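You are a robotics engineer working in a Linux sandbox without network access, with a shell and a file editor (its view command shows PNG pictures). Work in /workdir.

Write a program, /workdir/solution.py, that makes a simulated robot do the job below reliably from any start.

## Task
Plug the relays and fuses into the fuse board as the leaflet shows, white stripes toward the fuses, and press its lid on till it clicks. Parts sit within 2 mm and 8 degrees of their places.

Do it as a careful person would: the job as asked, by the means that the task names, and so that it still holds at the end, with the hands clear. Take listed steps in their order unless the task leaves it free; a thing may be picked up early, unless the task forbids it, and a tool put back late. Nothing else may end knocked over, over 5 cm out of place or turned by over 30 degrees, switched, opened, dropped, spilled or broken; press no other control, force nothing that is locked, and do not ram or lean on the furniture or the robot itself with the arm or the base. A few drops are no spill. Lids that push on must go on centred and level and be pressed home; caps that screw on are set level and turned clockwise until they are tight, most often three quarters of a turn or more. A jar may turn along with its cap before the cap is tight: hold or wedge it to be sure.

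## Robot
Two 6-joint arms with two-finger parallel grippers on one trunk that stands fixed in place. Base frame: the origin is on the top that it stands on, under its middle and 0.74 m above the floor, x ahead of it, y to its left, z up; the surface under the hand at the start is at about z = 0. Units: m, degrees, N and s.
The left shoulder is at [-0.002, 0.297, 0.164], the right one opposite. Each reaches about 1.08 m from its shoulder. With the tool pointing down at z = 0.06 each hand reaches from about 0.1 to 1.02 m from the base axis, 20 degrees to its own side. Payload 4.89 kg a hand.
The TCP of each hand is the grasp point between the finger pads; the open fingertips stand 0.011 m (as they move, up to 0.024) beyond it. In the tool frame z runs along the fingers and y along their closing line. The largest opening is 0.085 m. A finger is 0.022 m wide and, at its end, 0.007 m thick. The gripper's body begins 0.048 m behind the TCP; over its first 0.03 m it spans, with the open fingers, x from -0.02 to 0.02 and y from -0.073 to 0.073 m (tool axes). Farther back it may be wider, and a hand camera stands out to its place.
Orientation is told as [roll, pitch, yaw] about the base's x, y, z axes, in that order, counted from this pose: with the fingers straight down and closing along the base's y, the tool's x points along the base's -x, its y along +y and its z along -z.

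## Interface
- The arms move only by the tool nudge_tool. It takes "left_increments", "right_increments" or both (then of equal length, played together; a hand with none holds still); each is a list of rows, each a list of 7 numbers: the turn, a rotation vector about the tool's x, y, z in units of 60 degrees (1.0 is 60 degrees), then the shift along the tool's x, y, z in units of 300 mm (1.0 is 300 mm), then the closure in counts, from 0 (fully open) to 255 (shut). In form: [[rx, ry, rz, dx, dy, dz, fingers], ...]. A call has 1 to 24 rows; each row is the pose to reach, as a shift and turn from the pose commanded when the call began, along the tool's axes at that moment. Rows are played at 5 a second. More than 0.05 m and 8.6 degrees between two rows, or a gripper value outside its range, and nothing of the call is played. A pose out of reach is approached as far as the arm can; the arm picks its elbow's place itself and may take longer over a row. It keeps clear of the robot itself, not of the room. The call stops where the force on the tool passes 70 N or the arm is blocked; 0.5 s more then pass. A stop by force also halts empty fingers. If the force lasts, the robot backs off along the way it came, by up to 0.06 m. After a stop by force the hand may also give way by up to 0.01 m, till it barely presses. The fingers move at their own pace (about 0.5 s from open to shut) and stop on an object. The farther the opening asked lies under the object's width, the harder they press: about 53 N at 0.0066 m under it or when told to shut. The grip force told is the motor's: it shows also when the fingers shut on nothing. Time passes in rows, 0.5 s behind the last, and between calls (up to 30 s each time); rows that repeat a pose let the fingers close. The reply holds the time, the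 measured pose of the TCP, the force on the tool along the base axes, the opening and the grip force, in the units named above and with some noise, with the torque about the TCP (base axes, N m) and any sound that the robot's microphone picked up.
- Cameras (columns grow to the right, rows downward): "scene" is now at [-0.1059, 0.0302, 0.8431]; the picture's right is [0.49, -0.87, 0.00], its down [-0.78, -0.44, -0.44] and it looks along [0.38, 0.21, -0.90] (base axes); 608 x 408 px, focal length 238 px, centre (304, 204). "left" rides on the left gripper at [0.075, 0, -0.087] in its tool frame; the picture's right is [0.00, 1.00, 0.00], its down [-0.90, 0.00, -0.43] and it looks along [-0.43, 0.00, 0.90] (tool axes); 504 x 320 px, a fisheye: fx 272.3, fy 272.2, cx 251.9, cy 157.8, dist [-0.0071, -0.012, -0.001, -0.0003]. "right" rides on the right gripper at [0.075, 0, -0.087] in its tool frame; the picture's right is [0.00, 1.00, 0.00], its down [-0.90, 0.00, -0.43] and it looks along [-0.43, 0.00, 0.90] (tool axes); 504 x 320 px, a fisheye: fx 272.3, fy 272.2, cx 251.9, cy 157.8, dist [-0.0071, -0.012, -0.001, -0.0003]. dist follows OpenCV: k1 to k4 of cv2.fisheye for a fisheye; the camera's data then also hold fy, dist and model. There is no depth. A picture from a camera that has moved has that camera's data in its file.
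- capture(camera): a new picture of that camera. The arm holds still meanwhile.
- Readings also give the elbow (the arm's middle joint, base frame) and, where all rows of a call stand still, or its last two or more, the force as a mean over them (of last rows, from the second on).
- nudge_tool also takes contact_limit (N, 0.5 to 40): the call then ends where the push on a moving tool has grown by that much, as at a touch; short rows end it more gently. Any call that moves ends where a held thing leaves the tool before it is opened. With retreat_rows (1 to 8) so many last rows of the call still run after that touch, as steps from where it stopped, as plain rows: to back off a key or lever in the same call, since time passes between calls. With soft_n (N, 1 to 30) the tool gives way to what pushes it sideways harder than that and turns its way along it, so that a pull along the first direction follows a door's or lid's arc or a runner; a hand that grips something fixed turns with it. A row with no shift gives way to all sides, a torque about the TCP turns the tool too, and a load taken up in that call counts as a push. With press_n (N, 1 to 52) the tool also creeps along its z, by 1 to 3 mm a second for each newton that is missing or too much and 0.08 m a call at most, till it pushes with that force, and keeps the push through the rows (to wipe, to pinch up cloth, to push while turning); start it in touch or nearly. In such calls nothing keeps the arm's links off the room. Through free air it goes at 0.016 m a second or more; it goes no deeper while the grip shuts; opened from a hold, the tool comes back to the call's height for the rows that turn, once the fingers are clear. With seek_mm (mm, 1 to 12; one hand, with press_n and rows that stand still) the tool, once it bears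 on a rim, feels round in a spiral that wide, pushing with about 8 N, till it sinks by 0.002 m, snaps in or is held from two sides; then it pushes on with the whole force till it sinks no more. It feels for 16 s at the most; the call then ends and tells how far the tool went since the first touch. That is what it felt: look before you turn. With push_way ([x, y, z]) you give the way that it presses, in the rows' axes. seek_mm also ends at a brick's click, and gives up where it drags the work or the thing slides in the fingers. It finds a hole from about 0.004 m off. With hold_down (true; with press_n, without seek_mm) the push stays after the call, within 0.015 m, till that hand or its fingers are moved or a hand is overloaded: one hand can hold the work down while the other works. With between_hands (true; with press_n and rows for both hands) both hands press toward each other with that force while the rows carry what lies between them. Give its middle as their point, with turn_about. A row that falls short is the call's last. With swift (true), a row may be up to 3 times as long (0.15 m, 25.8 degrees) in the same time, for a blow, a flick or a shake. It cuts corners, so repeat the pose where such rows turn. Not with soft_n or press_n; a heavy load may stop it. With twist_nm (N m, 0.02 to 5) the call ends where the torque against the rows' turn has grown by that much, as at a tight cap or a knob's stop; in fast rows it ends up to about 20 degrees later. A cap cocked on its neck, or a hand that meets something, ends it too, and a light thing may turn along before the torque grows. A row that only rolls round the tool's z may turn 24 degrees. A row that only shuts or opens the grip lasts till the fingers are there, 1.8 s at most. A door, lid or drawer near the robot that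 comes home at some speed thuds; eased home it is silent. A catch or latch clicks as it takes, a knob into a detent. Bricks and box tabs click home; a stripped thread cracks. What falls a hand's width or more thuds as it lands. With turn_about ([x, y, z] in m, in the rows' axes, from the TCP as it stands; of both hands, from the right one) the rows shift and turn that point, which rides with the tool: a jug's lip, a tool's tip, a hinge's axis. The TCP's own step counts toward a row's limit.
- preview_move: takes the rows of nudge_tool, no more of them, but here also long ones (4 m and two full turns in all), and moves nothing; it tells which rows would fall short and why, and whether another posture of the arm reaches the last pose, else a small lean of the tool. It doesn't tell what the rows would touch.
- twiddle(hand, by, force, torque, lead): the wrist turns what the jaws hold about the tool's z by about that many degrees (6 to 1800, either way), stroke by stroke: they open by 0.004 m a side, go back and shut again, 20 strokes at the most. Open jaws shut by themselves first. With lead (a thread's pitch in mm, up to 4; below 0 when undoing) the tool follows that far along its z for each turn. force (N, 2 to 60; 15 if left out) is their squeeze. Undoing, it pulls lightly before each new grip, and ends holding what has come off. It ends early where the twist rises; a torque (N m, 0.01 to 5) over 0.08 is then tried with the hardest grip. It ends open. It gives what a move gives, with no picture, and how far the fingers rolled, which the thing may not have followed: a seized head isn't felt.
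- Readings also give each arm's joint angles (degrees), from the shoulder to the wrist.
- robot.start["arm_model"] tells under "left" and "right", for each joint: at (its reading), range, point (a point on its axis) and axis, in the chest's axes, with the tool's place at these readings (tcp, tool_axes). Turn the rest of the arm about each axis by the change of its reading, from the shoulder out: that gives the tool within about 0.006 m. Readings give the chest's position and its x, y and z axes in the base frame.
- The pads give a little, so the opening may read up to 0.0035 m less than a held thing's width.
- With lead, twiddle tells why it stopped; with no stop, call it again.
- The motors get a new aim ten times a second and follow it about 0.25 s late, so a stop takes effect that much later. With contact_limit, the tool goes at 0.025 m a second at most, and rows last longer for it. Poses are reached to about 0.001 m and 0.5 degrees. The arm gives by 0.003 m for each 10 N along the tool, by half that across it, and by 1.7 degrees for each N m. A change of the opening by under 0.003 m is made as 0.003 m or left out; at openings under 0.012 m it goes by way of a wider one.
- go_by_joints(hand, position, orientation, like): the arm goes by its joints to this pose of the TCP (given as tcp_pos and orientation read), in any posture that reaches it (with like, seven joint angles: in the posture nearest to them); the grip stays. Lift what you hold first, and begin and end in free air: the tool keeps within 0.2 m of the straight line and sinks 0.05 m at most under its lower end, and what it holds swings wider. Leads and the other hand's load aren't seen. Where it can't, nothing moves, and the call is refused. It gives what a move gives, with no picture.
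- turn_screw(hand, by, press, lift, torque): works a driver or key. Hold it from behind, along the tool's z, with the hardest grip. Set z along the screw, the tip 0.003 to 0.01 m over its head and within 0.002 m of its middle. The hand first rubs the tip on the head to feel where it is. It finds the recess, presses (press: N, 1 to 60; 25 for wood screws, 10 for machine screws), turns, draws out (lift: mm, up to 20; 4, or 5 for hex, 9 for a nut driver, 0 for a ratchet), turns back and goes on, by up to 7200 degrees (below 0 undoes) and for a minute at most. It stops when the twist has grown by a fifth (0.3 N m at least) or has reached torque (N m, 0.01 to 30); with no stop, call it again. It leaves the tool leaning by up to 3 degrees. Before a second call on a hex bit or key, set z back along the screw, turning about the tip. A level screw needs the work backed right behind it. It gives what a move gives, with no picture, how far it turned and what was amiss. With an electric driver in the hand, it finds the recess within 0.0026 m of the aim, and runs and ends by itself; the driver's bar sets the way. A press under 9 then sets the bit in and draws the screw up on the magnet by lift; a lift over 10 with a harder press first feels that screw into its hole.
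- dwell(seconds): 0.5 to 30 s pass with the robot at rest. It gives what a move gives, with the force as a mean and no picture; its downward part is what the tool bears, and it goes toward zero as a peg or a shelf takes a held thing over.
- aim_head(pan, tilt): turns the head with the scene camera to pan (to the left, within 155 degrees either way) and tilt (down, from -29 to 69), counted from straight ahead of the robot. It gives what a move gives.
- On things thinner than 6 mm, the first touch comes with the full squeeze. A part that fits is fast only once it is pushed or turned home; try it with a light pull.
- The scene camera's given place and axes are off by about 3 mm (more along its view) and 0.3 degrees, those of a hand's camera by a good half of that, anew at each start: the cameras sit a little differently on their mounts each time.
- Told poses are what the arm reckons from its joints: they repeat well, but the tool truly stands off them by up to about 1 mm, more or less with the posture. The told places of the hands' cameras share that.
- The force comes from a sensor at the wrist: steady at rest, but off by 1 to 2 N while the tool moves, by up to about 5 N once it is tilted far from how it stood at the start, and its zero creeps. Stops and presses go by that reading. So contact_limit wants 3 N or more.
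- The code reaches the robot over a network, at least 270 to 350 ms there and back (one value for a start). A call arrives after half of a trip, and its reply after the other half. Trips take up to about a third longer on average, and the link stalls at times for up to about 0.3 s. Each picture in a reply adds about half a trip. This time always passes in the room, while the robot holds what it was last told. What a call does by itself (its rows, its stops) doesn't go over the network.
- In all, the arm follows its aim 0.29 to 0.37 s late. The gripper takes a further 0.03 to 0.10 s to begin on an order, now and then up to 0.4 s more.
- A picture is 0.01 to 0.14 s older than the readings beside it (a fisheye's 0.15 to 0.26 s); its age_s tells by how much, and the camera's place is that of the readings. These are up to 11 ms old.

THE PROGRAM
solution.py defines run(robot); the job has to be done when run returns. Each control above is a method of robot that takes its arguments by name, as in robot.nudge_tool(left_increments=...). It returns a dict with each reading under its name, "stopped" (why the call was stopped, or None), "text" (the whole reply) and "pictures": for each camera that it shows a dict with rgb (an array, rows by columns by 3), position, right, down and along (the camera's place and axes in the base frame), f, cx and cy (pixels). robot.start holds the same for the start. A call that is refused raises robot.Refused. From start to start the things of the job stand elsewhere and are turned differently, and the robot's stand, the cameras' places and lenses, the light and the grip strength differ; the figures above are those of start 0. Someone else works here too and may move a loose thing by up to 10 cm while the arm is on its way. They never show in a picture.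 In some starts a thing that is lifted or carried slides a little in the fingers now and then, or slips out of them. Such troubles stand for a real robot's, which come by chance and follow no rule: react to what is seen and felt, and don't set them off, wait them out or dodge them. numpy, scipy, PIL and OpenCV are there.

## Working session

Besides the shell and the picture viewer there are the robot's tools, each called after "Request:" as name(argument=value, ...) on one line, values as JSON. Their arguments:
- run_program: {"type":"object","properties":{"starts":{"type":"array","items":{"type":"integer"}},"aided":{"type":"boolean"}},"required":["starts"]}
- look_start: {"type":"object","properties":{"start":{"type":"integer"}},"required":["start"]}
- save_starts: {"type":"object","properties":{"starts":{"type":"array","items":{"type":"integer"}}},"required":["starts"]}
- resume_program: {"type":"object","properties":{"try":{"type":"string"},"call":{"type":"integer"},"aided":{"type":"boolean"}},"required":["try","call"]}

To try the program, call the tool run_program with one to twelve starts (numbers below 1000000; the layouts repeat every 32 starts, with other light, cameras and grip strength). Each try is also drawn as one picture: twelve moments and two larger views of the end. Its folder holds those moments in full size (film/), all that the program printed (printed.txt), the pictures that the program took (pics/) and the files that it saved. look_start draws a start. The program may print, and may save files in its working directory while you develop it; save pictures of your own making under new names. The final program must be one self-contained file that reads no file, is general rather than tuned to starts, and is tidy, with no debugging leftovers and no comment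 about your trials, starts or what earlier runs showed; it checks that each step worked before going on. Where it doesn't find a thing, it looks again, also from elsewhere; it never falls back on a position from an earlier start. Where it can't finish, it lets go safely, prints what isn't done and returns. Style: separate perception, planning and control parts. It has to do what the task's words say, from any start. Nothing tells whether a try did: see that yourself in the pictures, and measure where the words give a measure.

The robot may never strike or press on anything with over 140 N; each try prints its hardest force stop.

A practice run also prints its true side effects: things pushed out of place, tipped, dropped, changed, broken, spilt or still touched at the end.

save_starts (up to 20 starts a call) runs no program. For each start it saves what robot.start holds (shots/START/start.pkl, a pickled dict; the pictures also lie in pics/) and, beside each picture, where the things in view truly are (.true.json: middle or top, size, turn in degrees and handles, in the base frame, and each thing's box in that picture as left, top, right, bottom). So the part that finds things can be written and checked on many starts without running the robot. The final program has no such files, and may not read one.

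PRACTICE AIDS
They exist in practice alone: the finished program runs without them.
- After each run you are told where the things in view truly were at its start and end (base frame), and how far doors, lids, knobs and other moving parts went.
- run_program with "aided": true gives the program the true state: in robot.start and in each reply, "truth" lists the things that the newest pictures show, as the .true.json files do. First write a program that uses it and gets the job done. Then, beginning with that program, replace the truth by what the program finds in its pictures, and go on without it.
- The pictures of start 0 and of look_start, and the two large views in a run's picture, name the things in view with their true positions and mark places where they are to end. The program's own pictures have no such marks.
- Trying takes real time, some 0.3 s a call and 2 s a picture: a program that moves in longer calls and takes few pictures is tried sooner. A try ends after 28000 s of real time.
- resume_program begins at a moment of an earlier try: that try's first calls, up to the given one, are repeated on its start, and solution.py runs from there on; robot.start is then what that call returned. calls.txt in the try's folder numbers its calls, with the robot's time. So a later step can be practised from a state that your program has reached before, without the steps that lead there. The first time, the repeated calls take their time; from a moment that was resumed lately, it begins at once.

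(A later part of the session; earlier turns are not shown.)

```bash
cd /workdir && ls && wc -l src/*.py dev/*.py && cat mk.sh && cat src/00_head.py src/01_trace.py src/10_geometry.py src/20_kit.py
```

```text
dev
mk.sh
pics
runs
shots
solution.py
src
src_v1
start0
tmp
    21 src/00_head.py
     5 src/01_trace.py
   108 src/10_geometry.py
   120 src/20_kit.py
   204 src/30_fit.py
   112 src/35_scene.py
   158 src/40_models.py
   196 src/50_plan.py
   138 src/60_arm.py
   313 src/70_job.py
    42 dev/ba.py
    42 dev/base.py
    10 dev/bo.py
    28 dev/cam.py
    24 dev/e1.py
    27 dev/e2.py
    26 dev/e3.py
    48 dev/e4.py
    46 dev/e4b.py
    66 dev/e5.py
    84 dev/e6.py
    76 dev/e7.py
     8 dev/e8.py
    18 dev/geo.py
    25 dev/geo2.py
    55 dev/geo3.py
    47 dev/kin.py
    22 dev/lib.py
    15 dev/mont.py
    59 dev/rp.py
    17 dev/sc.py
    17 dev/summ.py
    26 dev/t1.py
    16 dev/t10.py
    31 dev/t11.py
    14 dev/t12.py
    11 dev/t2.py
     8 dev/t3.py
    31 dev/t4.py
    19 dev/t5.py
    21 dev/t6.py
    10 dev/t7.py
    18 dev/t8.py
    15 dev/t9.py
    37 dev/tail.py
    12 dev/wall.py
    30 dev/x1.py
  2476 total
#!/bin/sh
cd /workdir; cat src/*.py dev/tail.py $1 > solution.py; python -c "import ast;ast.parse(open('solution.py').read())"
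"""Plugs the relays and fuses into the fuse board and presses its lid on."""

import copy
import itertools
import math
from dataclasses import dataclass, replace
from typing import NamedTuple

import cv2
import numpy as np
from scipy import ndimage
from scipy.optimize import linear_sum_assignment
from scipy.spatial.transform import Rotation

class Trouble(Exception):
    """A step did not come out as it should."""


class OutOfReach(Trouble):
    """The working arm can't get to where a step needs it."""



def trace(*what):
    pass

# ----------------------------------------------------------------------------
# Geometry: a pose is a 4 x 4 matrix, lengths are in metres, angles in degrees
# ----------------------------------------------------------------------------

MM = 0.001
UP = np.array([0.0, 0.0, 1.0])
FINGERS_DOWN = np.diag([-1.0, 1.0, -1.0])


def pose_of(place=(0, 0, 0), axes=None):
    pose = np.eye(4)
    pose[:3, 3] = place
    if axes is not None:
        pose[:3, :3] = axes
    return pose


def shifted(x=0.0, y=0.0, z=0.0):
    return pose_of((x, y, z))


def turned(x=0.0, y=0.0, z=0.0):
    """The pose turned by this rotation vector."""
    return pose_of(axes=cv2.Rodrigues(np.radians([x, y, z]))[0])


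def stepped(step):
    """The pose for six numbers: a shift and a rotation vector."""
    pose = turned(*step[3:6])
    pose[:3, 3] = step[:3]
    return pose


def inverse(pose):
    return pose_of(-pose[:3, :3].T @ pose[:3, 3], pose[:3, :3].T)


def carry(pose, points):
    return np.asarray(points) @ pose[:3, :3].T + pose[:3, 3]


def step_between(a, b):
    """The shift and rotation vector from pose a to pose b, in a's axes."""
    change = inverse(a) @ b
    return np.r_[change[:3, 3], Rotation.from_matrix(change[:3, :3]).as_rotvec(degrees=True)]


def gap_between(a, b):
    """The distance and the angle between two poses."""
    step = step_between(a, b)
    return np.linalg.norm(step[:3]), np.linalg.norm(step[3:])


def level_pose(x, y, z, yaw):
    return shifted(x, y, z) @ turned(z=yaw)


def yaw_of(pose):
    return np.degrees(np.arctan2(pose[1, 0] - pose[0, 1], pose[0, 0] + pose[1, 1]))


def tilt_of(pose):
    return np.degrees(np.arccos(np.clip(pose[2, 2], -1, 1)))


def unit(vectors):
    return vectors / np.maximum(np.linalg.norm(vectors, axis=-1, keepdims=True), 1e-12)


def corners_of(low, high):
    return np.array(list(itertools.product(*zip(low, high))), float)


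def grid_of(low, high, pitch):
    """Points that fill the box from low to high."""
    axes = [np.linspace(a, b, math.ceil((b - a) / pitch - 1e-6) + 1) for a, b in zip(low, high)]
    return np.stack(np.meshgrid(*axes), -1).reshape(-1, len(axes))


class Box(NamedTuple):
    pose: np.ndarray
    low: np.ndarray
    high: np.ndarray

    def at(self, pose):
        return self._replace(pose=pose @ self.pose)

    def grown(self, margin):
        return Box(self.pose, np.subtract(self.low, margin), np.add(self.high, margin))

    def points(self, pitch):
        return carry(self.pose, grid_of(self.low, self.high, pitch))

    def distance(self, points):
        """How far the points lie outside; below zero inside."""
        local = carry(inverse(self.pose), points)
        beyond = np.maximum(self.low - local, local - self.high)
        return np.linalg.norm(np.maximum(beyond, 0), axis=-1) + np.minimum(beyond.max(-1), 0)

    def hides(self, eye, points):
        """Which of the lines from the eye to the points pass through the box."""
        start = carry(inverse(self.pose), eye)
        way = carry(inverse(self.pose), points) - start
        way = np.where(np.abs(way) < 1e-9, 1e-9, way)
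        a, b = (self.low - start) / way, (self.high - start) / way
        enter, leave = np.minimum(a, b).max(-1), np.maximum(a, b).min(-1)
        return (enter < leave) & (enter < 1) & (leave > 0)


# ----------------------------------------------------------------------------
# The kit: sizes, colours and the leaflet's plan
# ----------------------------------------------------------------------------

@dataclass(frozen=True)
class Shape:
    """A part's body, with its origin in the middle of the underside. Fingers close along its x."""
    length: float
    width: float
    height: float
    pins: float
    rounding: float
    keyed: bool = False

    @property
    def low(self):
        return np.array([-self.length / 2, -self.width / 2, 0])

    @property
    def high(self):
        return np.array([self.length / 2, self.width / 2, self.height])

    def box(self, pose):
        return Box(pose, self.low, self.high)


RELAY = Shape(28 * MM, 28 * MM, 26 * MM, 11 * MM, 2 * MM, keyed=True)
LARGE_FUSE = Shape(29.2 * MM, 8.9 * MM, 21.6 * MM, 12.7 * MM, 0.8 * MM)
SMALL_FUSE = Shape(19.1 * MM, 5.1 * MM, 12 * MM, 6.5 * MM, 0.5 * MM)
LID = Shape(114.6 * MM, 191 * MM, 44 * MM, 0.0, 4 * MM)
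HANDLE = Shape(10 * MM, 60 * MM, 20 * MM, 0.0, 2 * MM)
BOARD = Shape(108 * MM, 184 * MM, 40 * MM, 0.0, 2 * MM)
STRIPE = (-9.5 * MM, 0.0, 5.4 * MM, 23.5 * MM)
LID_SEAT = -8 * MM


@dataclass(frozen=True)
class Socket:
    """A place on the board, counted from the middle of its top, and the part that belongs there."""
    name: str
    shape: Shape
    colour: str
    x: float
    y: float


RELAY_SOCKETS = [Socket(f"{name} relay", RELAY, colour, 26.8 * MM, y * MM) for name, colour, y in (
    ("START", "black", 66), ("FAN", "grey", 22), ("PUMP", "green", -22), ("HORN", "black", -66))]
FUSE_SOCKETS = [Socket(f"{name} fuse", shape, colour, -23.3 * MM, y * MM) for name, shape, colour, y in (
    ("large 40 A", LARGE_FUSE, "orange", -20), ("large 30 A", LARGE_FUSE, "green", 3),
    ("large 50 A", LARGE_FUSE, "red", 26), ("large 20 A", LARGE_FUSE, "yellow", 49),
    ("large 60 A", LARGE_FUSE, "blue", 72), ("small 15 A", SMALL_FUSE, "blue", -79),
    ("small 10 A", SMALL_FUSE, "red", -60), ("small 20 A", SMALL_FUSE, "yellow", -41))]


@dataclass(frozen=True)
class Block:
    """A wooden block, in whose pockets the parts for these sockets stand."""
    shape: Shape
    pockets: tuple
    sockets: tuple


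RELAY_BLOCK = Block(Shape(110 * MM, 110 * MM, 18 * MM, 0.0, 1 * MM),
                    tuple(itertools.product((-30 * MM, 30 * MM), repeat=2)), tuple(RELAY_SOCKETS))
FUSE_BLOCK = Block(Shape(110 * MM, 156 * MM, 18 * MM, 0.0, 1 * MM),
                   tuple(itertools.product((-30 * MM, 30 * MM), (-57 * MM, -19 * MM, 19 * MM, 57 * MM))),
                   tuple(FUSE_SOCKETS))
BLOCKS = (RELAY_BLOCK, FUSE_BLOCK)

LEAFLET, WALL = "leaflet", "wall"
LEAFLET_FACE = np.array([[-0.095, 0.21, 0], [-0.095, -0.21, 0], [0.055, -0.21, 0.265], [0.055, 0.21, 0.265]])
FLANGE = 24 * MM


class Colour(NamedTuple):
    """Ranges of hue, saturation and value, where the bench counts as white."""
    hue: tuple = (-999, 999)
    saturation: tuple = (-1, 0.27)
    value: tuple = (0.2, 9)


COLOURS = {
    "lid": Colour(value=(0.56, 0.86)), "handle": Colour(value=(-1, 0.42)),
    "black": Colour(value=(-1, 0.38)), "grey": Colour(value=(0.36, 0.8)),
    "red": Colour((-15, 14), (0.2, 2)), "orange": Colour((16, 27), (0.6, 2), (0.45, 9)),
    "yellow": Colour((39, 62), (0.35, 2)), "green": Colour((90, 155), (0.22, 2), (0.12, 9)),
    "blue": Colour((207, 245), (0.22, 2), (0.3, 9)), "wood": Colour((22, 38), (0.33, 0.64), (0.12, 9)),
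}


@dataclass(eq=False)
class Part:
    """A relay, a fuse or the lid, and where it was last seen."""
    shape: Shape
    colour: str
    pose: np.ndarray

    def box(self):
        return self.shape.box(self.pose)

    def suits(self, socket):
        return (self.shape, self.colour) == (socket.shape, socket.colour)


def fingertip(opening):
    """How far the fingertips stand beyond the TCP."""
    return math.sqrt(0.0575 ** 2 - (opening / 2 - 0.0055) ** 2) - 0.033


def finger_boxes(opening):
    """Boxes round the pads, their backs, the knuckles and the links, in the tool's axes."""
    half, tip = opening / 2, fingertip(opening)
    spans = [(0.011, half, half + 0.0075, tip - 0.038, tip), (0.008, half, half + 0.014, tip - 0.04, tip - 0.006),
             (0.019, half, half + 0.014, tip - 0.06, tip - 0.04), (0.012, half, half + 0.031, tip - 0.06, tip - 0.044),
             (0.018, half / 2, 0.066, -0.09, tip - 0.068)]
    return [Box(turned(z=side), np.array([-x, near, back]), np.array([x, far, front]))
            for x, near, far, back, front in spans for side in (0, 180)]
```

```bash
cd /workdir && cat src/30_fit.py src/35_scene.py
```

```text
# ----------------------------------------------------------------------------
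# Perception: pictures, and fitting the edges of a model to them
# ----------------------------------------------------------------------------

WORK_AREA = Box(np.eye(4), np.array([-0.06, -0.42, 0]), np.array([0.56, 0.42, 0]))


class View:
    """One picture, with its camera's lens and pose."""

    def __init__(self, picture, pose=None, screens=()):
        self.rgb = picture["rgb"].astype(np.float32)
        axes = Rotation.from_matrix(np.column_stack([picture["right"], picture["down"], picture["along"]]))
        self.pose = pose_of(picture["position"], axes.as_matrix()) if pose is None else pose
        self.focal = np.array([picture["f"], picture.get("fy", picture["f"])])
        self.centre = np.array([picture["cx"], picture["cy"]])
        self.bend = np.r_[picture["dist"][::-1], 1.0] if picture.get("model") == "fisheye" else None
        self.screens = list(screens)
        self.tones = self.balanced()

    def balanced(self):
        """The picture's colours as shares of the bench's, which is the palest large thing in the work area."""
        image = cv2.GaussianBlur(self.rgb, (0, 0), 0.7) + 2
        pixels = grid_of((4, 4), np.subtract(image.shape[1::-1], 5), 4)
        points = self.on_level(pixels, 0.0)
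        bench = self.in_sight(points) & (WORK_AREA.distance(points) < MM)
        colours = self.sample(pixels[bench if bench.sum() > 200 else slice(None)][None], image)[0]
        darkest = colours.min(1)
        return image / np.median(colours[darkest >= np.median(darkest)], 0)

    def lens(self, points):
        """Pixels of points that are given in the camera's axes."""
        if self.bend is None:
            return self.centre + self.focal * points[..., :2] / np.maximum(points[..., 2:], 1e-6)
        radius = np.maximum(np.linalg.norm(points[..., :2], axis=-1, keepdims=True), 1e-9)
        angle = np.arctan2(radius, points[..., 2:])
        return self.centre + self.focal * points[..., :2] * angle * np.polyval(self.bend, angle ** 2) / radius

    def pixels(self, points):
        return self.lens(carry(inverse(self.pose), points))

    def rays(self, pixels):
        flat = (np.asarray(pixels, float) - self.centre) / self.focal
        depth = np.ones_like(flat[..., :1])
        if self.bend is not None:
            bent = np.maximum(np.linalg.norm(flat, axis=-1, keepdims=True), 1e-9)
            angle = bent
            for _ in range(6):
                angle = bent / np.polyval(self.bend, angle ** 2)
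            flat, depth = flat * np.sin(angle) / bent, np.cos(angle)
        return unit(np.concatenate([flat, depth], -1)) @ self.pose[:3, :3].T

    def on_level(self, pixels, height):
        """Where the rays of these pixels meet the level plane at this height."""
        rays, eye = self.rays(pixels), self.pose[:3, 3]
        return eye + rays * (height - eye[2]) / np.minimum(rays[..., 2:], -1e-3)

    def inside(self, pixels, margin=2):
        size = np.array(self.rgb.shape[1::-1])
        return np.all((pixels >= margin) & (pixels <= size - 1 - margin), axis=-1)

    def sample(self, pixels, image=None):
        image = self.rgb if image is None else image
        maps = pixels.reshape(len(pixels), -1, 2).astype(np.float32)
        values = cv2.remap(image, maps, None, cv2.INTER_CUBIC, borderMode=cv2.BORDER_REPLICATE)
        return values.reshape(pixels.shape[:-1] + image.shape[2:])

    def in_sight(self, points):
        """Which points lie in the picture and behind none of its screens."""
        free = self.inside(self.pixels(points))
        for box in self.screens:
            free &= ~box.hides(self.pose[:3, 3], points)
        return free

    def behind(self, boxes):
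        """The same view, in which these boxes also hide what lies behind them."""
        view = copy.copy(self)
        view.screens = self.screens + list(boxes)
        return view


@dataclass
class Edges:
    """Points along a model's edges. Brightness, where known, rises along `brighter`."""
    point: np.ndarray
    along: np.ndarray
    brighter: np.ndarray

    def __add__(self, other):
        return Edges(*(np.vstack(pair) for pair in zip(vars(self).values(), vars(other).values())))

    def where(self, keep):
        return Edges(self.point[keep], self.along[keep], self.brighter[keep])

    def at(self, pose):
        return Edges(carry(pose, self.point), self.along @ pose[:3, :3].T, self.brighter @ pose[:3, :3].T)


NO_EDGES = Edges(*np.zeros((3, 0, 3)))


def line_edges(a, b, pitch, spare, brighter=(0, 0, 0)):
    """Edge points from a to b, leaving out `spare` at both ends."""
    a, b = np.asarray(a, float), np.asarray(b, float)
    length = np.linalg.norm(b - a)
    count = max(1, round((length - 2 * spare) / pitch))
    steps = spare + (length - 2 * spare) * (np.arange(count) + 0.5) / count
    along = np.tile((b - a) / length, (count, 1))
    return Edges(a + steps[:, None] * along, along, np.tile(np.asarray(brighter, float), (count, 1)))


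def patch_edges(x, y, length, width, shade, z=0.0, pitch=1.5 * MM):
    """The outline of a level rectangle that is brighter (shade 1) or darker (-1) than its surround."""
    edges, middle = NO_EDGES, np.array([x, y, z])
    half_x, half_y = np.array([length / 2, 0, 0]), np.array([0, width / 2, 0])
    for out, side in ((half_x, half_y), (-half_x, half_y), (half_y, half_x), (-half_y, half_x)):
        edges += line_edges(middle + out - side, middle + out + side, pitch, 0.7 * MM, -shade * unit(out))
    return edges


@dataclass
class Matches:
    """Model points, and the lines in the picture on which they were found."""
    point: np.ndarray
    pixel: np.ndarray
    normal: np.ndarray
    weight: np.ndarray


def normals_of(view, edges):
    """The way across each edge in the picture, and whether it gets brighter (1) or darker (-1) that way."""
    pixel = view.pixels(edges.point)
    normal = unit(view.pixels(edges.point + MM * edges.along) - pixel)[:, ::-1] * [1, -1]
    return normal, np.sign(np.round(((view.pixels(edges.point + MM * edges.brighter) - pixel) * normal).sum(1), 6))


def match_edges(view, edges, pose, reach):
    """Seeks each edge point across its edge, up to `reach` pixels from where the pose puts it."""
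    edges = edges.where(view.in_sight(carry(pose, edges.point)))
    if not len(edges.point):
        return Matches(edges.point, np.zeros((0, 2)), np.zeros((0, 2)), np.zeros(0))
    pixel = view.pixels(carry(pose, edges.point))
    normal, sign = normals_of(view, edges.at(pose))
    tangent = normal[:, ::-1] * [1, -1]
    offsets = np.arange(-reach - 2.5, reach + 2.6, 0.5)
    across = pixel[:, None] + offsets[:, None] * normal[:, None]
    profile = sum(view.sample(across + k * tangent[:, None]) for k in (-1, 0, 1)) / 3
    slope = ndimage.gaussian_filter1d(profile, 1.2, axis=1, order=1)[:, 4:-4] * 2
    offsets = offsets[4:-4]
    strength = np.where(sign[:, None] == 0, np.sqrt((slope ** 2).mean(2)), sign[:, None] * slope[..., 1:].mean(2))
    peak = (strength[:, 1:-1] >= strength[:, :-2]) & (strength[:, 1:-1] > strength[:, 2:])
    score = peak * np.sqrt(np.maximum(strength[:, 1:-1], 0)) * np.exp(-0.7 * (offsets[1:-1] / reach) ** 2)
    rows, best = np.arange(len(pixel)), score.argmax(1) + 1
    before, top, after = (strength[rows, best + k] for k in (-1, 0, 1))
    found = offsets[best] + 0.25 * np.clip((before - after) / np.minimum(before - 2 * top + after, -1e-6), -1, 1)
    weight = (score.max(1) > 0) * top ** 2 / (top ** 2 + 4.0 ** 2)
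    return Matches(edges.point, pixel + found[:, None] * normal, normal, weight)


@dataclass
class Fit:
    step: np.ndarray
    support: float
    count: int
    pose: np.ndarray = None


def fit_step(views, model, seen_as, spread, reaches):
    """Finds the step, of about this spread, that best lays a model's edges on those in the views.

    model(eye) gives the edges that show from that point of the model's frame, and seen_as(step)
    the model's pose in each view's camera. Support is the share of the edges that was found.
    """
    spread, step = np.asarray(spread, float), np.zeros(len(spread))

    def misses(step):
        return np.concatenate([((view.lens(carry(pose, m.point)) - m.pixel) * m.normal).sum(1)
                               for view, pose, m in zip(views, seen_as(step), matches)])

    for reach in reaches:
        matches = [match_edges(view, model(inverse(pose)[:3, 3]), view.pose @ pose, reach)
                   for view, pose in zip(views, seen_as(step))]
        weight = np.concatenate([m.weight for m in matches])
        for tolerance in (reach, reach / 2, reach / 4, reach / 4):
            miss = misses(step)
            slopes = np.column_stack([(misses(step + 0.01 * row) - miss) / 0.01 for row in np.diag(spread)])
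            weighted = slopes.T * weight / (1 + (miss / tolerance) ** 2) ** 2
            step = step - spread * np.linalg.solve(weighted @ slopes + np.eye(len(step)), weighted @ miss + step / spread)
    found = (np.abs(misses(step)) < 0.8) & (weight > 0.2)
    return Fit(step, found.sum() / max(len(found), 1), int(found.sum()))


def fit_pose(views, model, pose, spread, reaches=(5, 3, 2, 1.5)):
    """Refines the pose of a thing that stood still while the views were taken."""
    fit = fit_step(views, model, lambda step: [inverse(view.pose) @ pose @ stepped(step) for view in views],
                   spread, reaches)
    fit.pose = pose @ stepped(fit.step)
    return fit


def level_spread(shift, turn):
    """The spread of a step that keeps a thing level and at its height."""
    return [shift, shift, 0.01 * MM, 0.01, 0.01, turn]


# ----------------------------------------------------------------------------
# Perception: colours, and where things stand as the scene camera shows them
# ----------------------------------------------------------------------------

def evened(tones):
    """The tones with the slow changes of the light across the bench taken out."""
    light = cv2.morphologyEx(cv2.medianBlur(tones.mean(2), 5), cv2.MORPH_CLOSE, np.ones((51, 51)))
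    return tones / cv2.GaussianBlur(np.maximum(light, 0.6) / 1.03, (0, 0), 15)[..., None]


def likeness(tones, name):
    """How well each tone has this colour, from 0 to 1."""
    hsv = cv2.cvtColor(np.maximum(tones, 1e-3).astype(np.float32), cv2.COLOR_RGB2HSV)
    hsv[..., 0] = (hsv[..., 0] + 60) % 360 - 60
    low, high = np.array(COLOURS[name], np.float32).T
    return np.clip(0.5 + np.minimum(hsv - low, high - hsv) / np.float32([6, 0.1, 0.12]), 0, 1).prod(-1)


def top_points(shape, pitch):
    """Points on a shape's top, a little inside its outline."""
    return grid_of(shape.low + [pitch / 4, pitch / 4, shape.height], shape.high - [pitch / 4, pitch / 4, 0], pitch)


def loop_points(corners, pitch):
    return np.vstack([line_edges(a, b, pitch, 0).point for a, b in zip(corners, np.roll(corners, -1, 0))])


def ring_points(shape, gap):
    """Points around a shape, at half its height."""
    corners = corners_of(shape.low[:2] - gap, shape.high[:2] + gap)[[0, 1, 3, 2]]
    return loop_points(np.c_[corners, np.full(4, shape.height / 2)], 0.02)


class Sighting(NamedTuple):
    pose: np.ndarray = None
    score: float = 0.0


def sweep(view, probes, turn, taken=()):
    """The pose on the bench at which the probes read highest, unless they read low everywhere.

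    A probe is an image and the points of the thing at which it is read. Yaws up to `turn` are
    tried, and places near the poses in `taken` are left out.
    """
    def best_of(places, yaws):
        scores = np.array([
            np.mean([view.sample(view.pixels(places[:, None] + carry(turned(z=yaw), points)), image).mean(1)
                     for image, points in probes], 0) for yaw in yaws])
        row, column = np.unravel_index(scores.argmax(), scores.shape)
        return places[column], yaws[row], scores.max()

    places = WORK_AREA.points(0.015)
    for pose in taken:
        if pose is not None:
            places = places[np.linalg.norm(places[:, :2] - pose[:2, 3], axis=1) > 0.09]
    place, yaw, _ = best_of(places, np.arange(-turn, turn + 1, 9.0))
    near = np.array([0.016, 0.016, 0])
    place, yaw, score = best_of(grid_of(place - near, place + near, 0.002), yaw + np.arange(-12, 12.1, 1.5))
    trace("sweep", score)
    return Sighting(level_pose(*place, yaw), score) if score > 0.6 else Sighting()


def find_box(view, inside, shape, turn, taken=(), skirt=0.0, marks=()):
    """Sights a box on the bench whose pixels are those of the image `inside`."""
    inside = cv2.GaussianBlur(inside, (0, 0), 2)
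    around = ring_points(shape, np.array([0.008 + shape.height / 6, 0.008 + skirt]))
    pose, score = sweep(view, [(inside, top_points(shape, 0.024)), (1 - inside, around), *marks], turn, taken)
    if pose is not None:
        pose = fit_pose([view], outline_model(shape, 0.006), pose, level_spread(0.003, 3), (3, 2, 1.5)).pose
    return Sighting(pose, score)


def find_blocks(view, tones, board):
    """The poses of the two blocks. They look alike, so each is sought first once and the better pair is kept."""
    wood = cv2.morphologyEx(np.clip((tones[..., 0] - tones[..., 2]) / 0.25, 0, 1), cv2.MORPH_CLOSE, np.ones((11, 11)))
    pairs = []
    for first, second in itertools.permutations(BLOCKS):
        one = find_box(view, wood, first.shape, 90, [board])
        pairs.append({first: one, second: find_box(view, wood, second.shape, 90, [board, one.pose])})
    best = max(pairs, key=lambda pair: sum(sighting.score for sighting in pair.values()))
    return {block: sighting.pose for block, sighting in best.items()}


def find_leaflet(view, tones):
    """The leaflet's pose, or None. Its paper is a little warmer than the bench."""
    warmth = tones[..., 0] - tones[..., 2]
    paper = np.clip((warmth - 0.015) / 0.05, 0, 1) * (warmth < 0.25)
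    middle = LEAFLET_FACE.mean(0)
    margin, around = (loop_points(middle + scale * (LEAFLET_FACE - middle), 0.04) for scale in (0.95, 1.05))
    return sweep(view, [(paper, margin), (1 - paper, around)], 45).pose


def find_bench_end(view, tones):
    """The y at which the bench ends on the right, where a wall may stand."""
    points = grid_of((0.28, -0.7, 0), (0.5, -0.4, 0), 0.005)
    seen = view.sample(view.pixels(points)[None], tones)[0]
    pale = seen.min(1) > 0.7 * seen.max(1)
    return -0.4 - 0.3 * pale.mean()


def find_things(view, board=None):
    """The poses of the large things that show. The board is bolted down, so once found it may be given."""
    tones = evened(view.tones)
    if board is None:
        unlabelled = cv2.morphologyEx(tones.max(2), cv2.MORPH_OPEN, np.ones((7, 7)))
        board = find_box(view, np.clip((0.7 - unlabelled) / 0.12, 0, 1), BOARD, 45, skirt=FLANGE).pose
    handle = (likeness(tones, "handle"), top_points(HANDLE, 0.01) + 0.9 * LID.height * UP)
    things = {BOARD: board, LID: find_box(view, likeness(tones, "lid"), LID, 90, [board], marks=[handle]).pose,
              LEAFLET: find_leaflet(view, tones), WALL: shifted(y=find_bench_end(view, tones)),
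              **find_blocks(view, tones, board)}
    return {thing: pose for thing, pose in things.items() if pose is not None}
```

```bash
cd /workdir && cat src/40_models.py src/50_plan.py
```

```text
# ----------------------------------------------------------------------------
# Perception: edge models of the things, and measuring them with a hand camera
# ----------------------------------------------------------------------------

def box_edges(shape, eye, pitch, dark=False):
    """The edges of a rounded box that show from the eye. A dark box is darker than what is behind it."""
    middle, core = (shape.low + shape.high) / 2, (shape.high - shape.low) / 2 - shape.rounding
    edges = NO_EDGES
    for axis in range(3):
        along = np.eye(3)[axis] * core
        for signs in itertools.product((-1, 1), repeat=2):
            out = np.insert(signs, axis, 0)
            beyond = np.delete(out * (eye - middle) - core, axis)
            facing = beyond > shape.rounding
            if facing.any():
                normal = out * np.insert(unit(np.ones(2) if facing.all() else np.abs(beyond[::-1])), axis, 0)
                line = middle + out * core + shape.rounding * normal
                edges += line_edges(line - along, line + along, pitch, 0.7 * MM, normal * (dark and not facing.all()))
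    return edges


def outline_model(shape, pitch=0.004):
    def model(eye):
        edges = box_edges(shape, eye, pitch, dark=True)
        return edges.where(edges.brighter.any(1))
    return model


def part_model(shape):
    stripe = patch_edges(*STRIPE, 1, shape.height) if shape.keyed else NO_EDGES
    return lambda eye: box_edges(shape, eye, 1.5 * MM) + stripe.where(np.full(len(stripe.point), eye[2] > 0.04))


def handle_model(eye):
    return outline_model(HANDLE, 1.5 * MM)(eye - LID.height * UP).at(shifted(z=LID.height))


def lid_model(eye):
    return handle_model(eye) + outline_model(LID, 0.005)(eye)


def board_marks():
    """The slots and white bars on the board's top."""
    marks = []
    for socket in RELAY_SOCKETS:
        marks += [(socket.x + x * MM, socket.y + y * MM, length * MM, width * MM, shade) for x, y, length, width, shade in (
            (8, 0, 2.3, 7.8, -1), (0, 8.4, 7.8, 2.3, -1), (0, -8.4, 7.8, 2.3, -1), (-8.3, 0, 7.8, 2.3, -1),
            (-15.85, 0, 2.3, 23.5, 1))]
    marks += [(socket.x, socket.y, socket.shape.length - 3.2 * MM, 2.3 * MM, -1) for socket in FUSE_SOCKETS]
    return sum((patch_edges(*mark) for mark in marks), NO_EDGES)


def calibrate(views, board):
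    """Fits the board and the hand camera's true mounting at once, from views at several turns of the hand.

    Gives the pose of the board's top, the camera's correction, and the share of the marks found.
    """
    for reaches in ((20, 12), (6, 3)):
        board = fit_pose(views, outline_model(BOARD), board, level_spread(0.01, 3), reaches).pose
    top, marks = board @ shifted(z=BOARD.height), board_marks()
    fit = fit_step(views, lambda eye: marks,
                   lambda step: [inverse(view.pose @ stepped(step[6:])) @ top @ stepped(step[:6]) for view in views],
                   [5 * MM, 5 * MM, 0.01 * MM, 0.2, 0.2, 2] + [2 * MM] * 3 + [0.3] * 3, (9, 6, 4, 3, 2, 1.5))
    trace("calibrate", fit.step * np.tile([1e3, 1e3, 1e3, 1, 1, 1], 2), fit.support)
    return top @ stepped(fit.step[:6]), stepped(fit.step[6:]), fit.support


def mean_in_sight(view, points, values):
    """For each row of points, the mean of the values at those that show; NaN where too few do."""
    seen = view.in_sight(points)
    return np.where(seen.sum(-1) >= 6, (values * seen).sum(-1) / np.maximum(seen.sum(-1), 1), np.nan)


def presence(view, part, shifts=np.zeros((1, 3))):
    """For each shift of the part, how well its colour fills its outline in the picture and ends there."""
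    outline = outline_model(part.shape, 3 * MM)(carry(inverse(part.pose), view.pose[:3, 3]))
    inside = part.box().grown(-1.2 * MM).points(part.shape.height / 4)
    around = carry(part.pose, outline.point + 2.5 * MM * outline.brighter)
    filled, spilled = (mean_in_sight(view, points, likeness(view.sample(view.pixels(points), view.tones), part.colour))
                       for points in (shifts[:, None] + inside, shifts[:, None] + around))
    return filled - 0.7 * spilled


def sharpness(view, part, shifts=np.zeros((1, 3))):
    """For each shift of the part, how much of its edges lies on edges in the picture."""
    edges = model_of(part)(carry(inverse(part.pose), view.pose[:3, 3])).at(part.pose)
    normal, sign = normals_of(view, edges)
    points = shifts[:, None] + edges.point
    pixels = view.pixels(points)
    rise = view.sample(pixels + normal, view.tones) - view.sample(pixels - normal, view.tones)
    strength = np.where(sign == 0, np.sqrt((rise ** 2).mean(-1)), np.maximum(sign * rise.mean(-1), 0))
    return mean_in_sight(view, points, strength / (strength + 0.06))


def agreement(views, part, shifts=np.zeros((1, 3))):
    """For each shift of the part, how well the views that show it agree with it, from 0 to about 1."""
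    scores = np.array([sharpness(view, part, shifts) if part.shape == LID else
                       (sharpness(view, part, shifts) + presence(view, part, shifts)) / 2 for view in views])
    return np.nansum(scores, 0) / np.maximum(np.isfinite(scores).sum(0), 1)


def facing_by_stripe(views, pose):
    """A standing relay's pose, turned by as many quarters as puts its white stripe where it shows."""
    x, y, length, width = STRIPE
    stripe = grid_of((x - length / 5, y - width / 2.5, RELAY.height), (x + length / 5, y + width / 2.5, RELAY.height), MM)

    def whiteness(pose):
        points = carry(pose, stripe)
        return sum(np.percentile(view.sample(view.pixels(points)[None]).min(-1), 15) for view in views)

    return max((pose @ turned(z=quarter) for quarter in (0, 90, 180, 270)), key=whiteness)


def locate(views, model, pose):
    """The exact pose of a large level thing whose place is known to a centimetre or two, or None."""
    for reaches in ((20, 12), (6, 3, 2)):
        fit = fit_pose(views, model, pose, level_spread(0.01, 3), reaches)
        pose = fit.pose
    trace("locate", pose[:2, 3] * 1e3, yaw_of(pose), fit.support)
    return pose if fit.support > 0.5 else None


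def read_pockets(views, block, pose):
    """For each pocket of the block at this pose, the part that stands in it, or None."""
    parts = [[Part(socket.shape, socket.colour, pose @ shifted(*pocket, block.shape.height))
              for socket in block.sockets] for pocket in block.pockets]
    scores = np.array([[np.nanmax([0] + [presence(view, part)[0] for view in views]) for part in row] for row in parts])
    found = [parts[row][column] if scores[row, column] > 0.3 else None
             for row, column in zip(*linear_sum_assignment(-scores))]
    trace("scores", scores[linear_sum_assignment(-scores)])
    for part in found:
        if part is not None and part.shape.keyed:
            part.pose = facing_by_stripe([view for view in views if view.in_sight(part.pose[None, :3, 3])[0]], part.pose)
    return found


def model_of(part):
    return lid_model if part.shape == LID else part_model(part.shape)


def measure(views, part, reach=4 * MM):
    """The exact pose of a part that stands level within `reach` of where it was, or None."""
    shifts = grid_of((-reach, -reach, 0), (reach, reach, 0), MM)
    pose = shifted(*shifts[agreement(views, part, shifts).argmax()]) @ part.pose
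    fit = fit_pose(views, model_of(part), pose, level_spread(MM, 2), (3, 2, 1.5))
    score = agreement(views, replace(part, pose=fit.pose))[0]
    trace("measure", part.colour, step_between(part.pose, fit.pose) * [1e3, 1e3, 1e3, 1, 1, 1], fit.support, score)
    return fit.pose if fit.support > 0.35 and score > 0.35 else None


def slide_of(view, part):
    """How far a held part has slid down from where it should be."""
    slides = np.arange(-3, 15, 0.5) * MM
    scores = agreement([view], part, -slides[:, None] * UP)
    slide = slides[scores.argmax()]
    trace("slide", slide * 1e3, scores.max())
    return slide if abs(slide) > 1.6 * MM else 0.0

# ----------------------------------------------------------------------------
# Planning: the arm's kinematics, clearances, routes and grips
# ----------------------------------------------------------------------------

READY = np.array([50.0, 0, 100, 100, 90, 50])
CRUISE = 0.085
MAST_FOOT = Box(np.eye(4), np.array([-0.05, -0.03, 0]), np.array([0.08, 0.03, 0.115]))


class Chain:
    """One arm's six joints, as the robot describes them."""

    def __init__(self, start, side):
        model = {key: np.array(value, float) for key, value in start["arm_model"][side].items()}
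        chest = pose_of(start["chest position"], np.transpose(start["chest axes"]))
        self.used = model["axis"].any(1)
        self.zero, self.range = model["at"][self.used], model["range"][self.used]
        self.points = carry(chest, model["point"][self.used])
        self.axes = unit(model["axis"][self.used] @ chest[:3, :3].T)
        self.home = chest @ pose_of(model["tcp"], Rotation.from_matrix(model["tool_axes"].T).as_matrix())

    def links(self, angles):
        """The tool's pose, and a point on each joint's axis and its direction."""
        motion, points, axes = np.eye(4), [], []
        for point, axis, angle in zip(self.points, self.axes, angles - self.zero):
            points.append(carry(motion, point))
            axes.append(motion[:3, :3] @ axis)
            motion = motion @ shifted(*point) @ turned(*axis * angle) @ shifted(*-point)
        return motion @ self.home, np.array(points), np.array(axes)

    def solve(self, pose, angles=READY):
        """The angles that give this pose with the elbow up and the wrist unflipped, or None."""
        for _ in range(40):
            tool, points, axes = self.links(angles)
            miss = np.r_[pose[:3, 3] - tool[:3, 3], cv2.Rodrigues(pose[:3, :3] @ tool[:3, :3].T)[0].ravel()]
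            if np.abs(miss).max() < 1e-4:
                angles = np.r_[angles[:5], (angles[5] + 180) % 360 - 180]
                within = np.all((angles > self.range[:, 0] + 4) & (angles < self.range[:, 1] - 4))
                return angles if within and 15 < angles[4] < 165 else None
            slopes = np.vstack([np.cross(axes, tool[:3, 3] - points).T, axes.T])
            change = np.degrees(np.linalg.solve(slopes.T @ slopes + 1e-5 * np.eye(6), slopes.T @ miss))
            angles = angles + change * min(1, 20 / np.abs(change).max())
        return None

    def path(self, start, end, fineness=1):
        """Angles on the way from start to end, near enough to each other for a row each."""
        count = 1
        while True:
            steps = np.linspace(start, end, count + 1)
            poses = [self.links(angles)[0] for angles in steps]
            if all(rows_between(a, b, fineness) == 1 for a, b in zip(poses, poses[1:])):
                return list(steps[1:])
            count += 1 + count // 4

    def spheres(self, angles):
        """Middles and radii of spheres that hold the arm's links, the hand's body and its camera."""
        tool, (_, shoulder, elbow, wrist, bend, flange), _ = self.links(angles)
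        across = unit(bend - wrist)
        limbs = [(shoulder, elbow + 0.13 * across, 0.06), (elbow + 0.13 * across, elbow, 0.06), (elbow, wrist, 0.045),
                 (wrist - 0.015 * across, bend, 0.043), (bend, flange, 0.043),
                 (flange, carry(tool, (0, 0, -0.115)), 0.042),
                 (carry(tool, (0.03, 0, -0.12)), carry(tool, (0.075, 0, -0.1)), 0.027)]
        return (np.vstack([np.linspace(a, b, 8) for a, b, _ in limbs]), np.repeat([r for _, _, r in limbs], 8))


def rows_between(a, b, fineness=1):
    distance, angle = gap_between(a, b)
    return max(1, math.ceil(fineness * max(distance / 0.045, angle / 8)))


def straight(start, end, count):
    """Poses on the straight line from start to end."""
    step = step_between(start, end)
    return [start @ stepped(step * share) for share in np.arange(1, count + 1) / count]


def hand_points(opening, load=None):
    """Points that fill the fingers and the part they hold, in the tool's axes."""
    points = [box.points(0.006 if index < 4 else 0.016) for index, box in enumerate(finger_boxes(opening))]
    if load is not None:
        points.append(Box(load.pose, load.shape.low - load.shape.pins * UP, load.shape.high).points(0.015))
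    return np.vstack(points)


def clearances(chain, angles, hand, obstacles):
    """How far the arm at these angles, with these points of its hand, keeps off the bench and each box."""
    points, radii = chain.spheres(angles)
    points = np.vstack([points, carry(chain.links(angles)[0], hand)])
    radii = np.r_[radii, np.zeros(len(hand))]
    return np.array([(points[:, 2] - radii).min()] + [(box.distance(points) - radii).min() for box in obstacles])


def is_clear(chain, angles, hand, obstacles, least=0.0):
    return angles is not None and (clearances(chain, angles, hand, obstacles) > least).all()


def lifted(pose, hand):
    """The pose, raised till the hand and its load are above all that lies on the bench."""
    return shifted(z=max(0, CRUISE - carry(pose, hand)[:, 2].min())) @ pose


def detours(start, end, rise):
    """Poses above the middle of the bench by way of which to go from start to end, the shortest way first."""
    height = max(start[2, 3], end[2, 3]) + rise
    places = grid_of((0.1, -0.18, height), (0.28, 0.24, height), 0.06)
    lengths = np.linalg.norm(places - start[:3, 3], axis=1) + np.linalg.norm(places - end[:3, 3], axis=1)
    turns = [straight(start, end, 2)[0], end, start]
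    return [pose_of(place, turn[:3, :3]) for place in places[lengths.argsort()[:16]] for turn in turns]


def routes(chain, start, goal, hand, obstacles):
    """Clear paths of poses from start to goal: up, across and down; the direct one, then ever higher detours."""
    above = lifted(start, hand), lifted(goal, hand)
    ends = [chain.solve(pose) for pose in (start, *above, goal)]
    if any(angles is None for angles in ends):
        return
    least = np.minimum(clearances(chain, ends[0], hand, obstacles) - 2 * MM, 0)

    def along(stops, fineness=1):
        return [angles for a, b in zip(stops, stops[1:]) if np.abs(a - b).max() > 0.05
                for angles in chain.path(a, b, fineness)]

    def passes(stops):
        return all(is_clear(chain, angles, hand, obstacles, least) for angles in stops) and all(
            is_clear(chain, angles, hand, obstacles, least) for angles in along(stops, 2))

    if not (passes(ends[:2]) and passes(ends[2:])):
        return
    for rise in (None, 0.0, 0.07, 0.16):
        ways = [[]] if rise is None else ([chain.solve(pose)] for pose in detours(*above, rise))
        way = next((way for way in ways if passes([ends[1], *way, ends[2]])), None)
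        if way is not None:
            yield [chain.links(angles)[0] for angles in along(ends[:2] + way + ends[2:])][:-1] + [goal]


def hold_on(shape, lean, side):
    """The tool's pose on a part: across its x, leaning about it, with the camera on the one side."""
    floor = {RELAY: 8 * MM, LARGE_FUSE: 5 * MM, SMALL_FUSE: 2.5 * MM, HANDLE: 3 * MM}[shape]
    aside = np.clip(lean / 30, -1, 1) * max(0, 8 * MM - shape.width / 2)
    tool = (shifted(z=(floor + shape.height) / 2) @ turned(x=lean) @ shifted(y=aside)
            @ turned(z=90 * side) @ pose_of(axes=FINGERS_DOWN))
    lowest = carry(tool, [(x, 0, fingertip(shape.length)) for x in (-0.011, 0.011)])[:, 2].min()
    return tool @ shifted(z=(floor - lowest) / tool[2, 2])


def holds_on(part, base):
    """Ways to hold a standing part, the best first: upright, with the camera toward the arm's base."""
    shape, seat = (HANDLE, shifted(z=LID.height)) if part.shape == LID else (part.shape, np.eye(4))
    near = -1 if carry(inverse(part.pose), base)[1] > 0 else 1
    ways = sorted(itertools.product((0, 8, -8, 16, -16, 24, -24, 32, -32), (near, -near)),
                  key=lambda way: abs(way[0]) + 28 * (way[1] != near))
    return [seat @ hold_on(shape, lean, side) for lean, side in ways]


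def view_pose(point, yaw, distance, lean=0.0):
    """The tool's pose from which its camera sees this point well, from about this far under the TCP."""
    return shifted(*point) @ turned(z=yaw) @ pose_of(axes=FINGERS_DOWN) @ turned(y=lean) @ shifted(-0.015, 0, -distance)


def views_of(point, yaws, distance):
    """Poses from which to look at a point, the best first."""
    return [view_pose(point, yaw, distance + extra, lean)
            for extra in (0, 0.04) for lean in (0, 15, -15, 28, -28) for yaw in yaws]



class World:
    """What is known to stand where."""

    def __init__(self):
        self.poses = {}
        self.loose = []
        self.seated = {}

    def pose_of(self, thing):
        if thing not in self.poses:
            raise Trouble("it is nowhere to be seen")
        return self.poses[thing]

    def screens(self, but=None):
        """Boxes round the relays and fuses."""
        return [part.box().grown(MM) for part in self.loose + list(self.seated.values()) if part is not but]

    def obstacles(self, but=None):
        """Boxes round all that the arm has to keep off, but for one part."""
        slope = LEAFLET_FACE[3] - LEAFLET_FACE[0]
        face = shifted(LEAFLET_FACE[0, 0]) @ turned(y=np.degrees(np.arctan2(slope[0], slope[2])))
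        here = np.eye(4)
        boxes = {BOARD: [BOARD.box(here)], WALL: [Box(here, (-2, -1, -1), (2, 0.005, 2))],
                 LEAFLET: [Box(face, (0, -0.21, 0), (0.1, 0.21, np.linalg.norm(slope))).grown(0.015)],
                 LID: [LID.box(here).grown(0.004), HANDLE.box(shifted(z=LID.height)).grown(0.006)],
                 **{block: [block.shape.box(here)] for block in BLOCKS}}
        skipped = None if but is None else but.shape
        return [MAST_FOOT, *self.screens(but)] + [
            box.at(pose) for thing, pose in self.poses.items() if thing != skipped for box in boxes[thing]]
```

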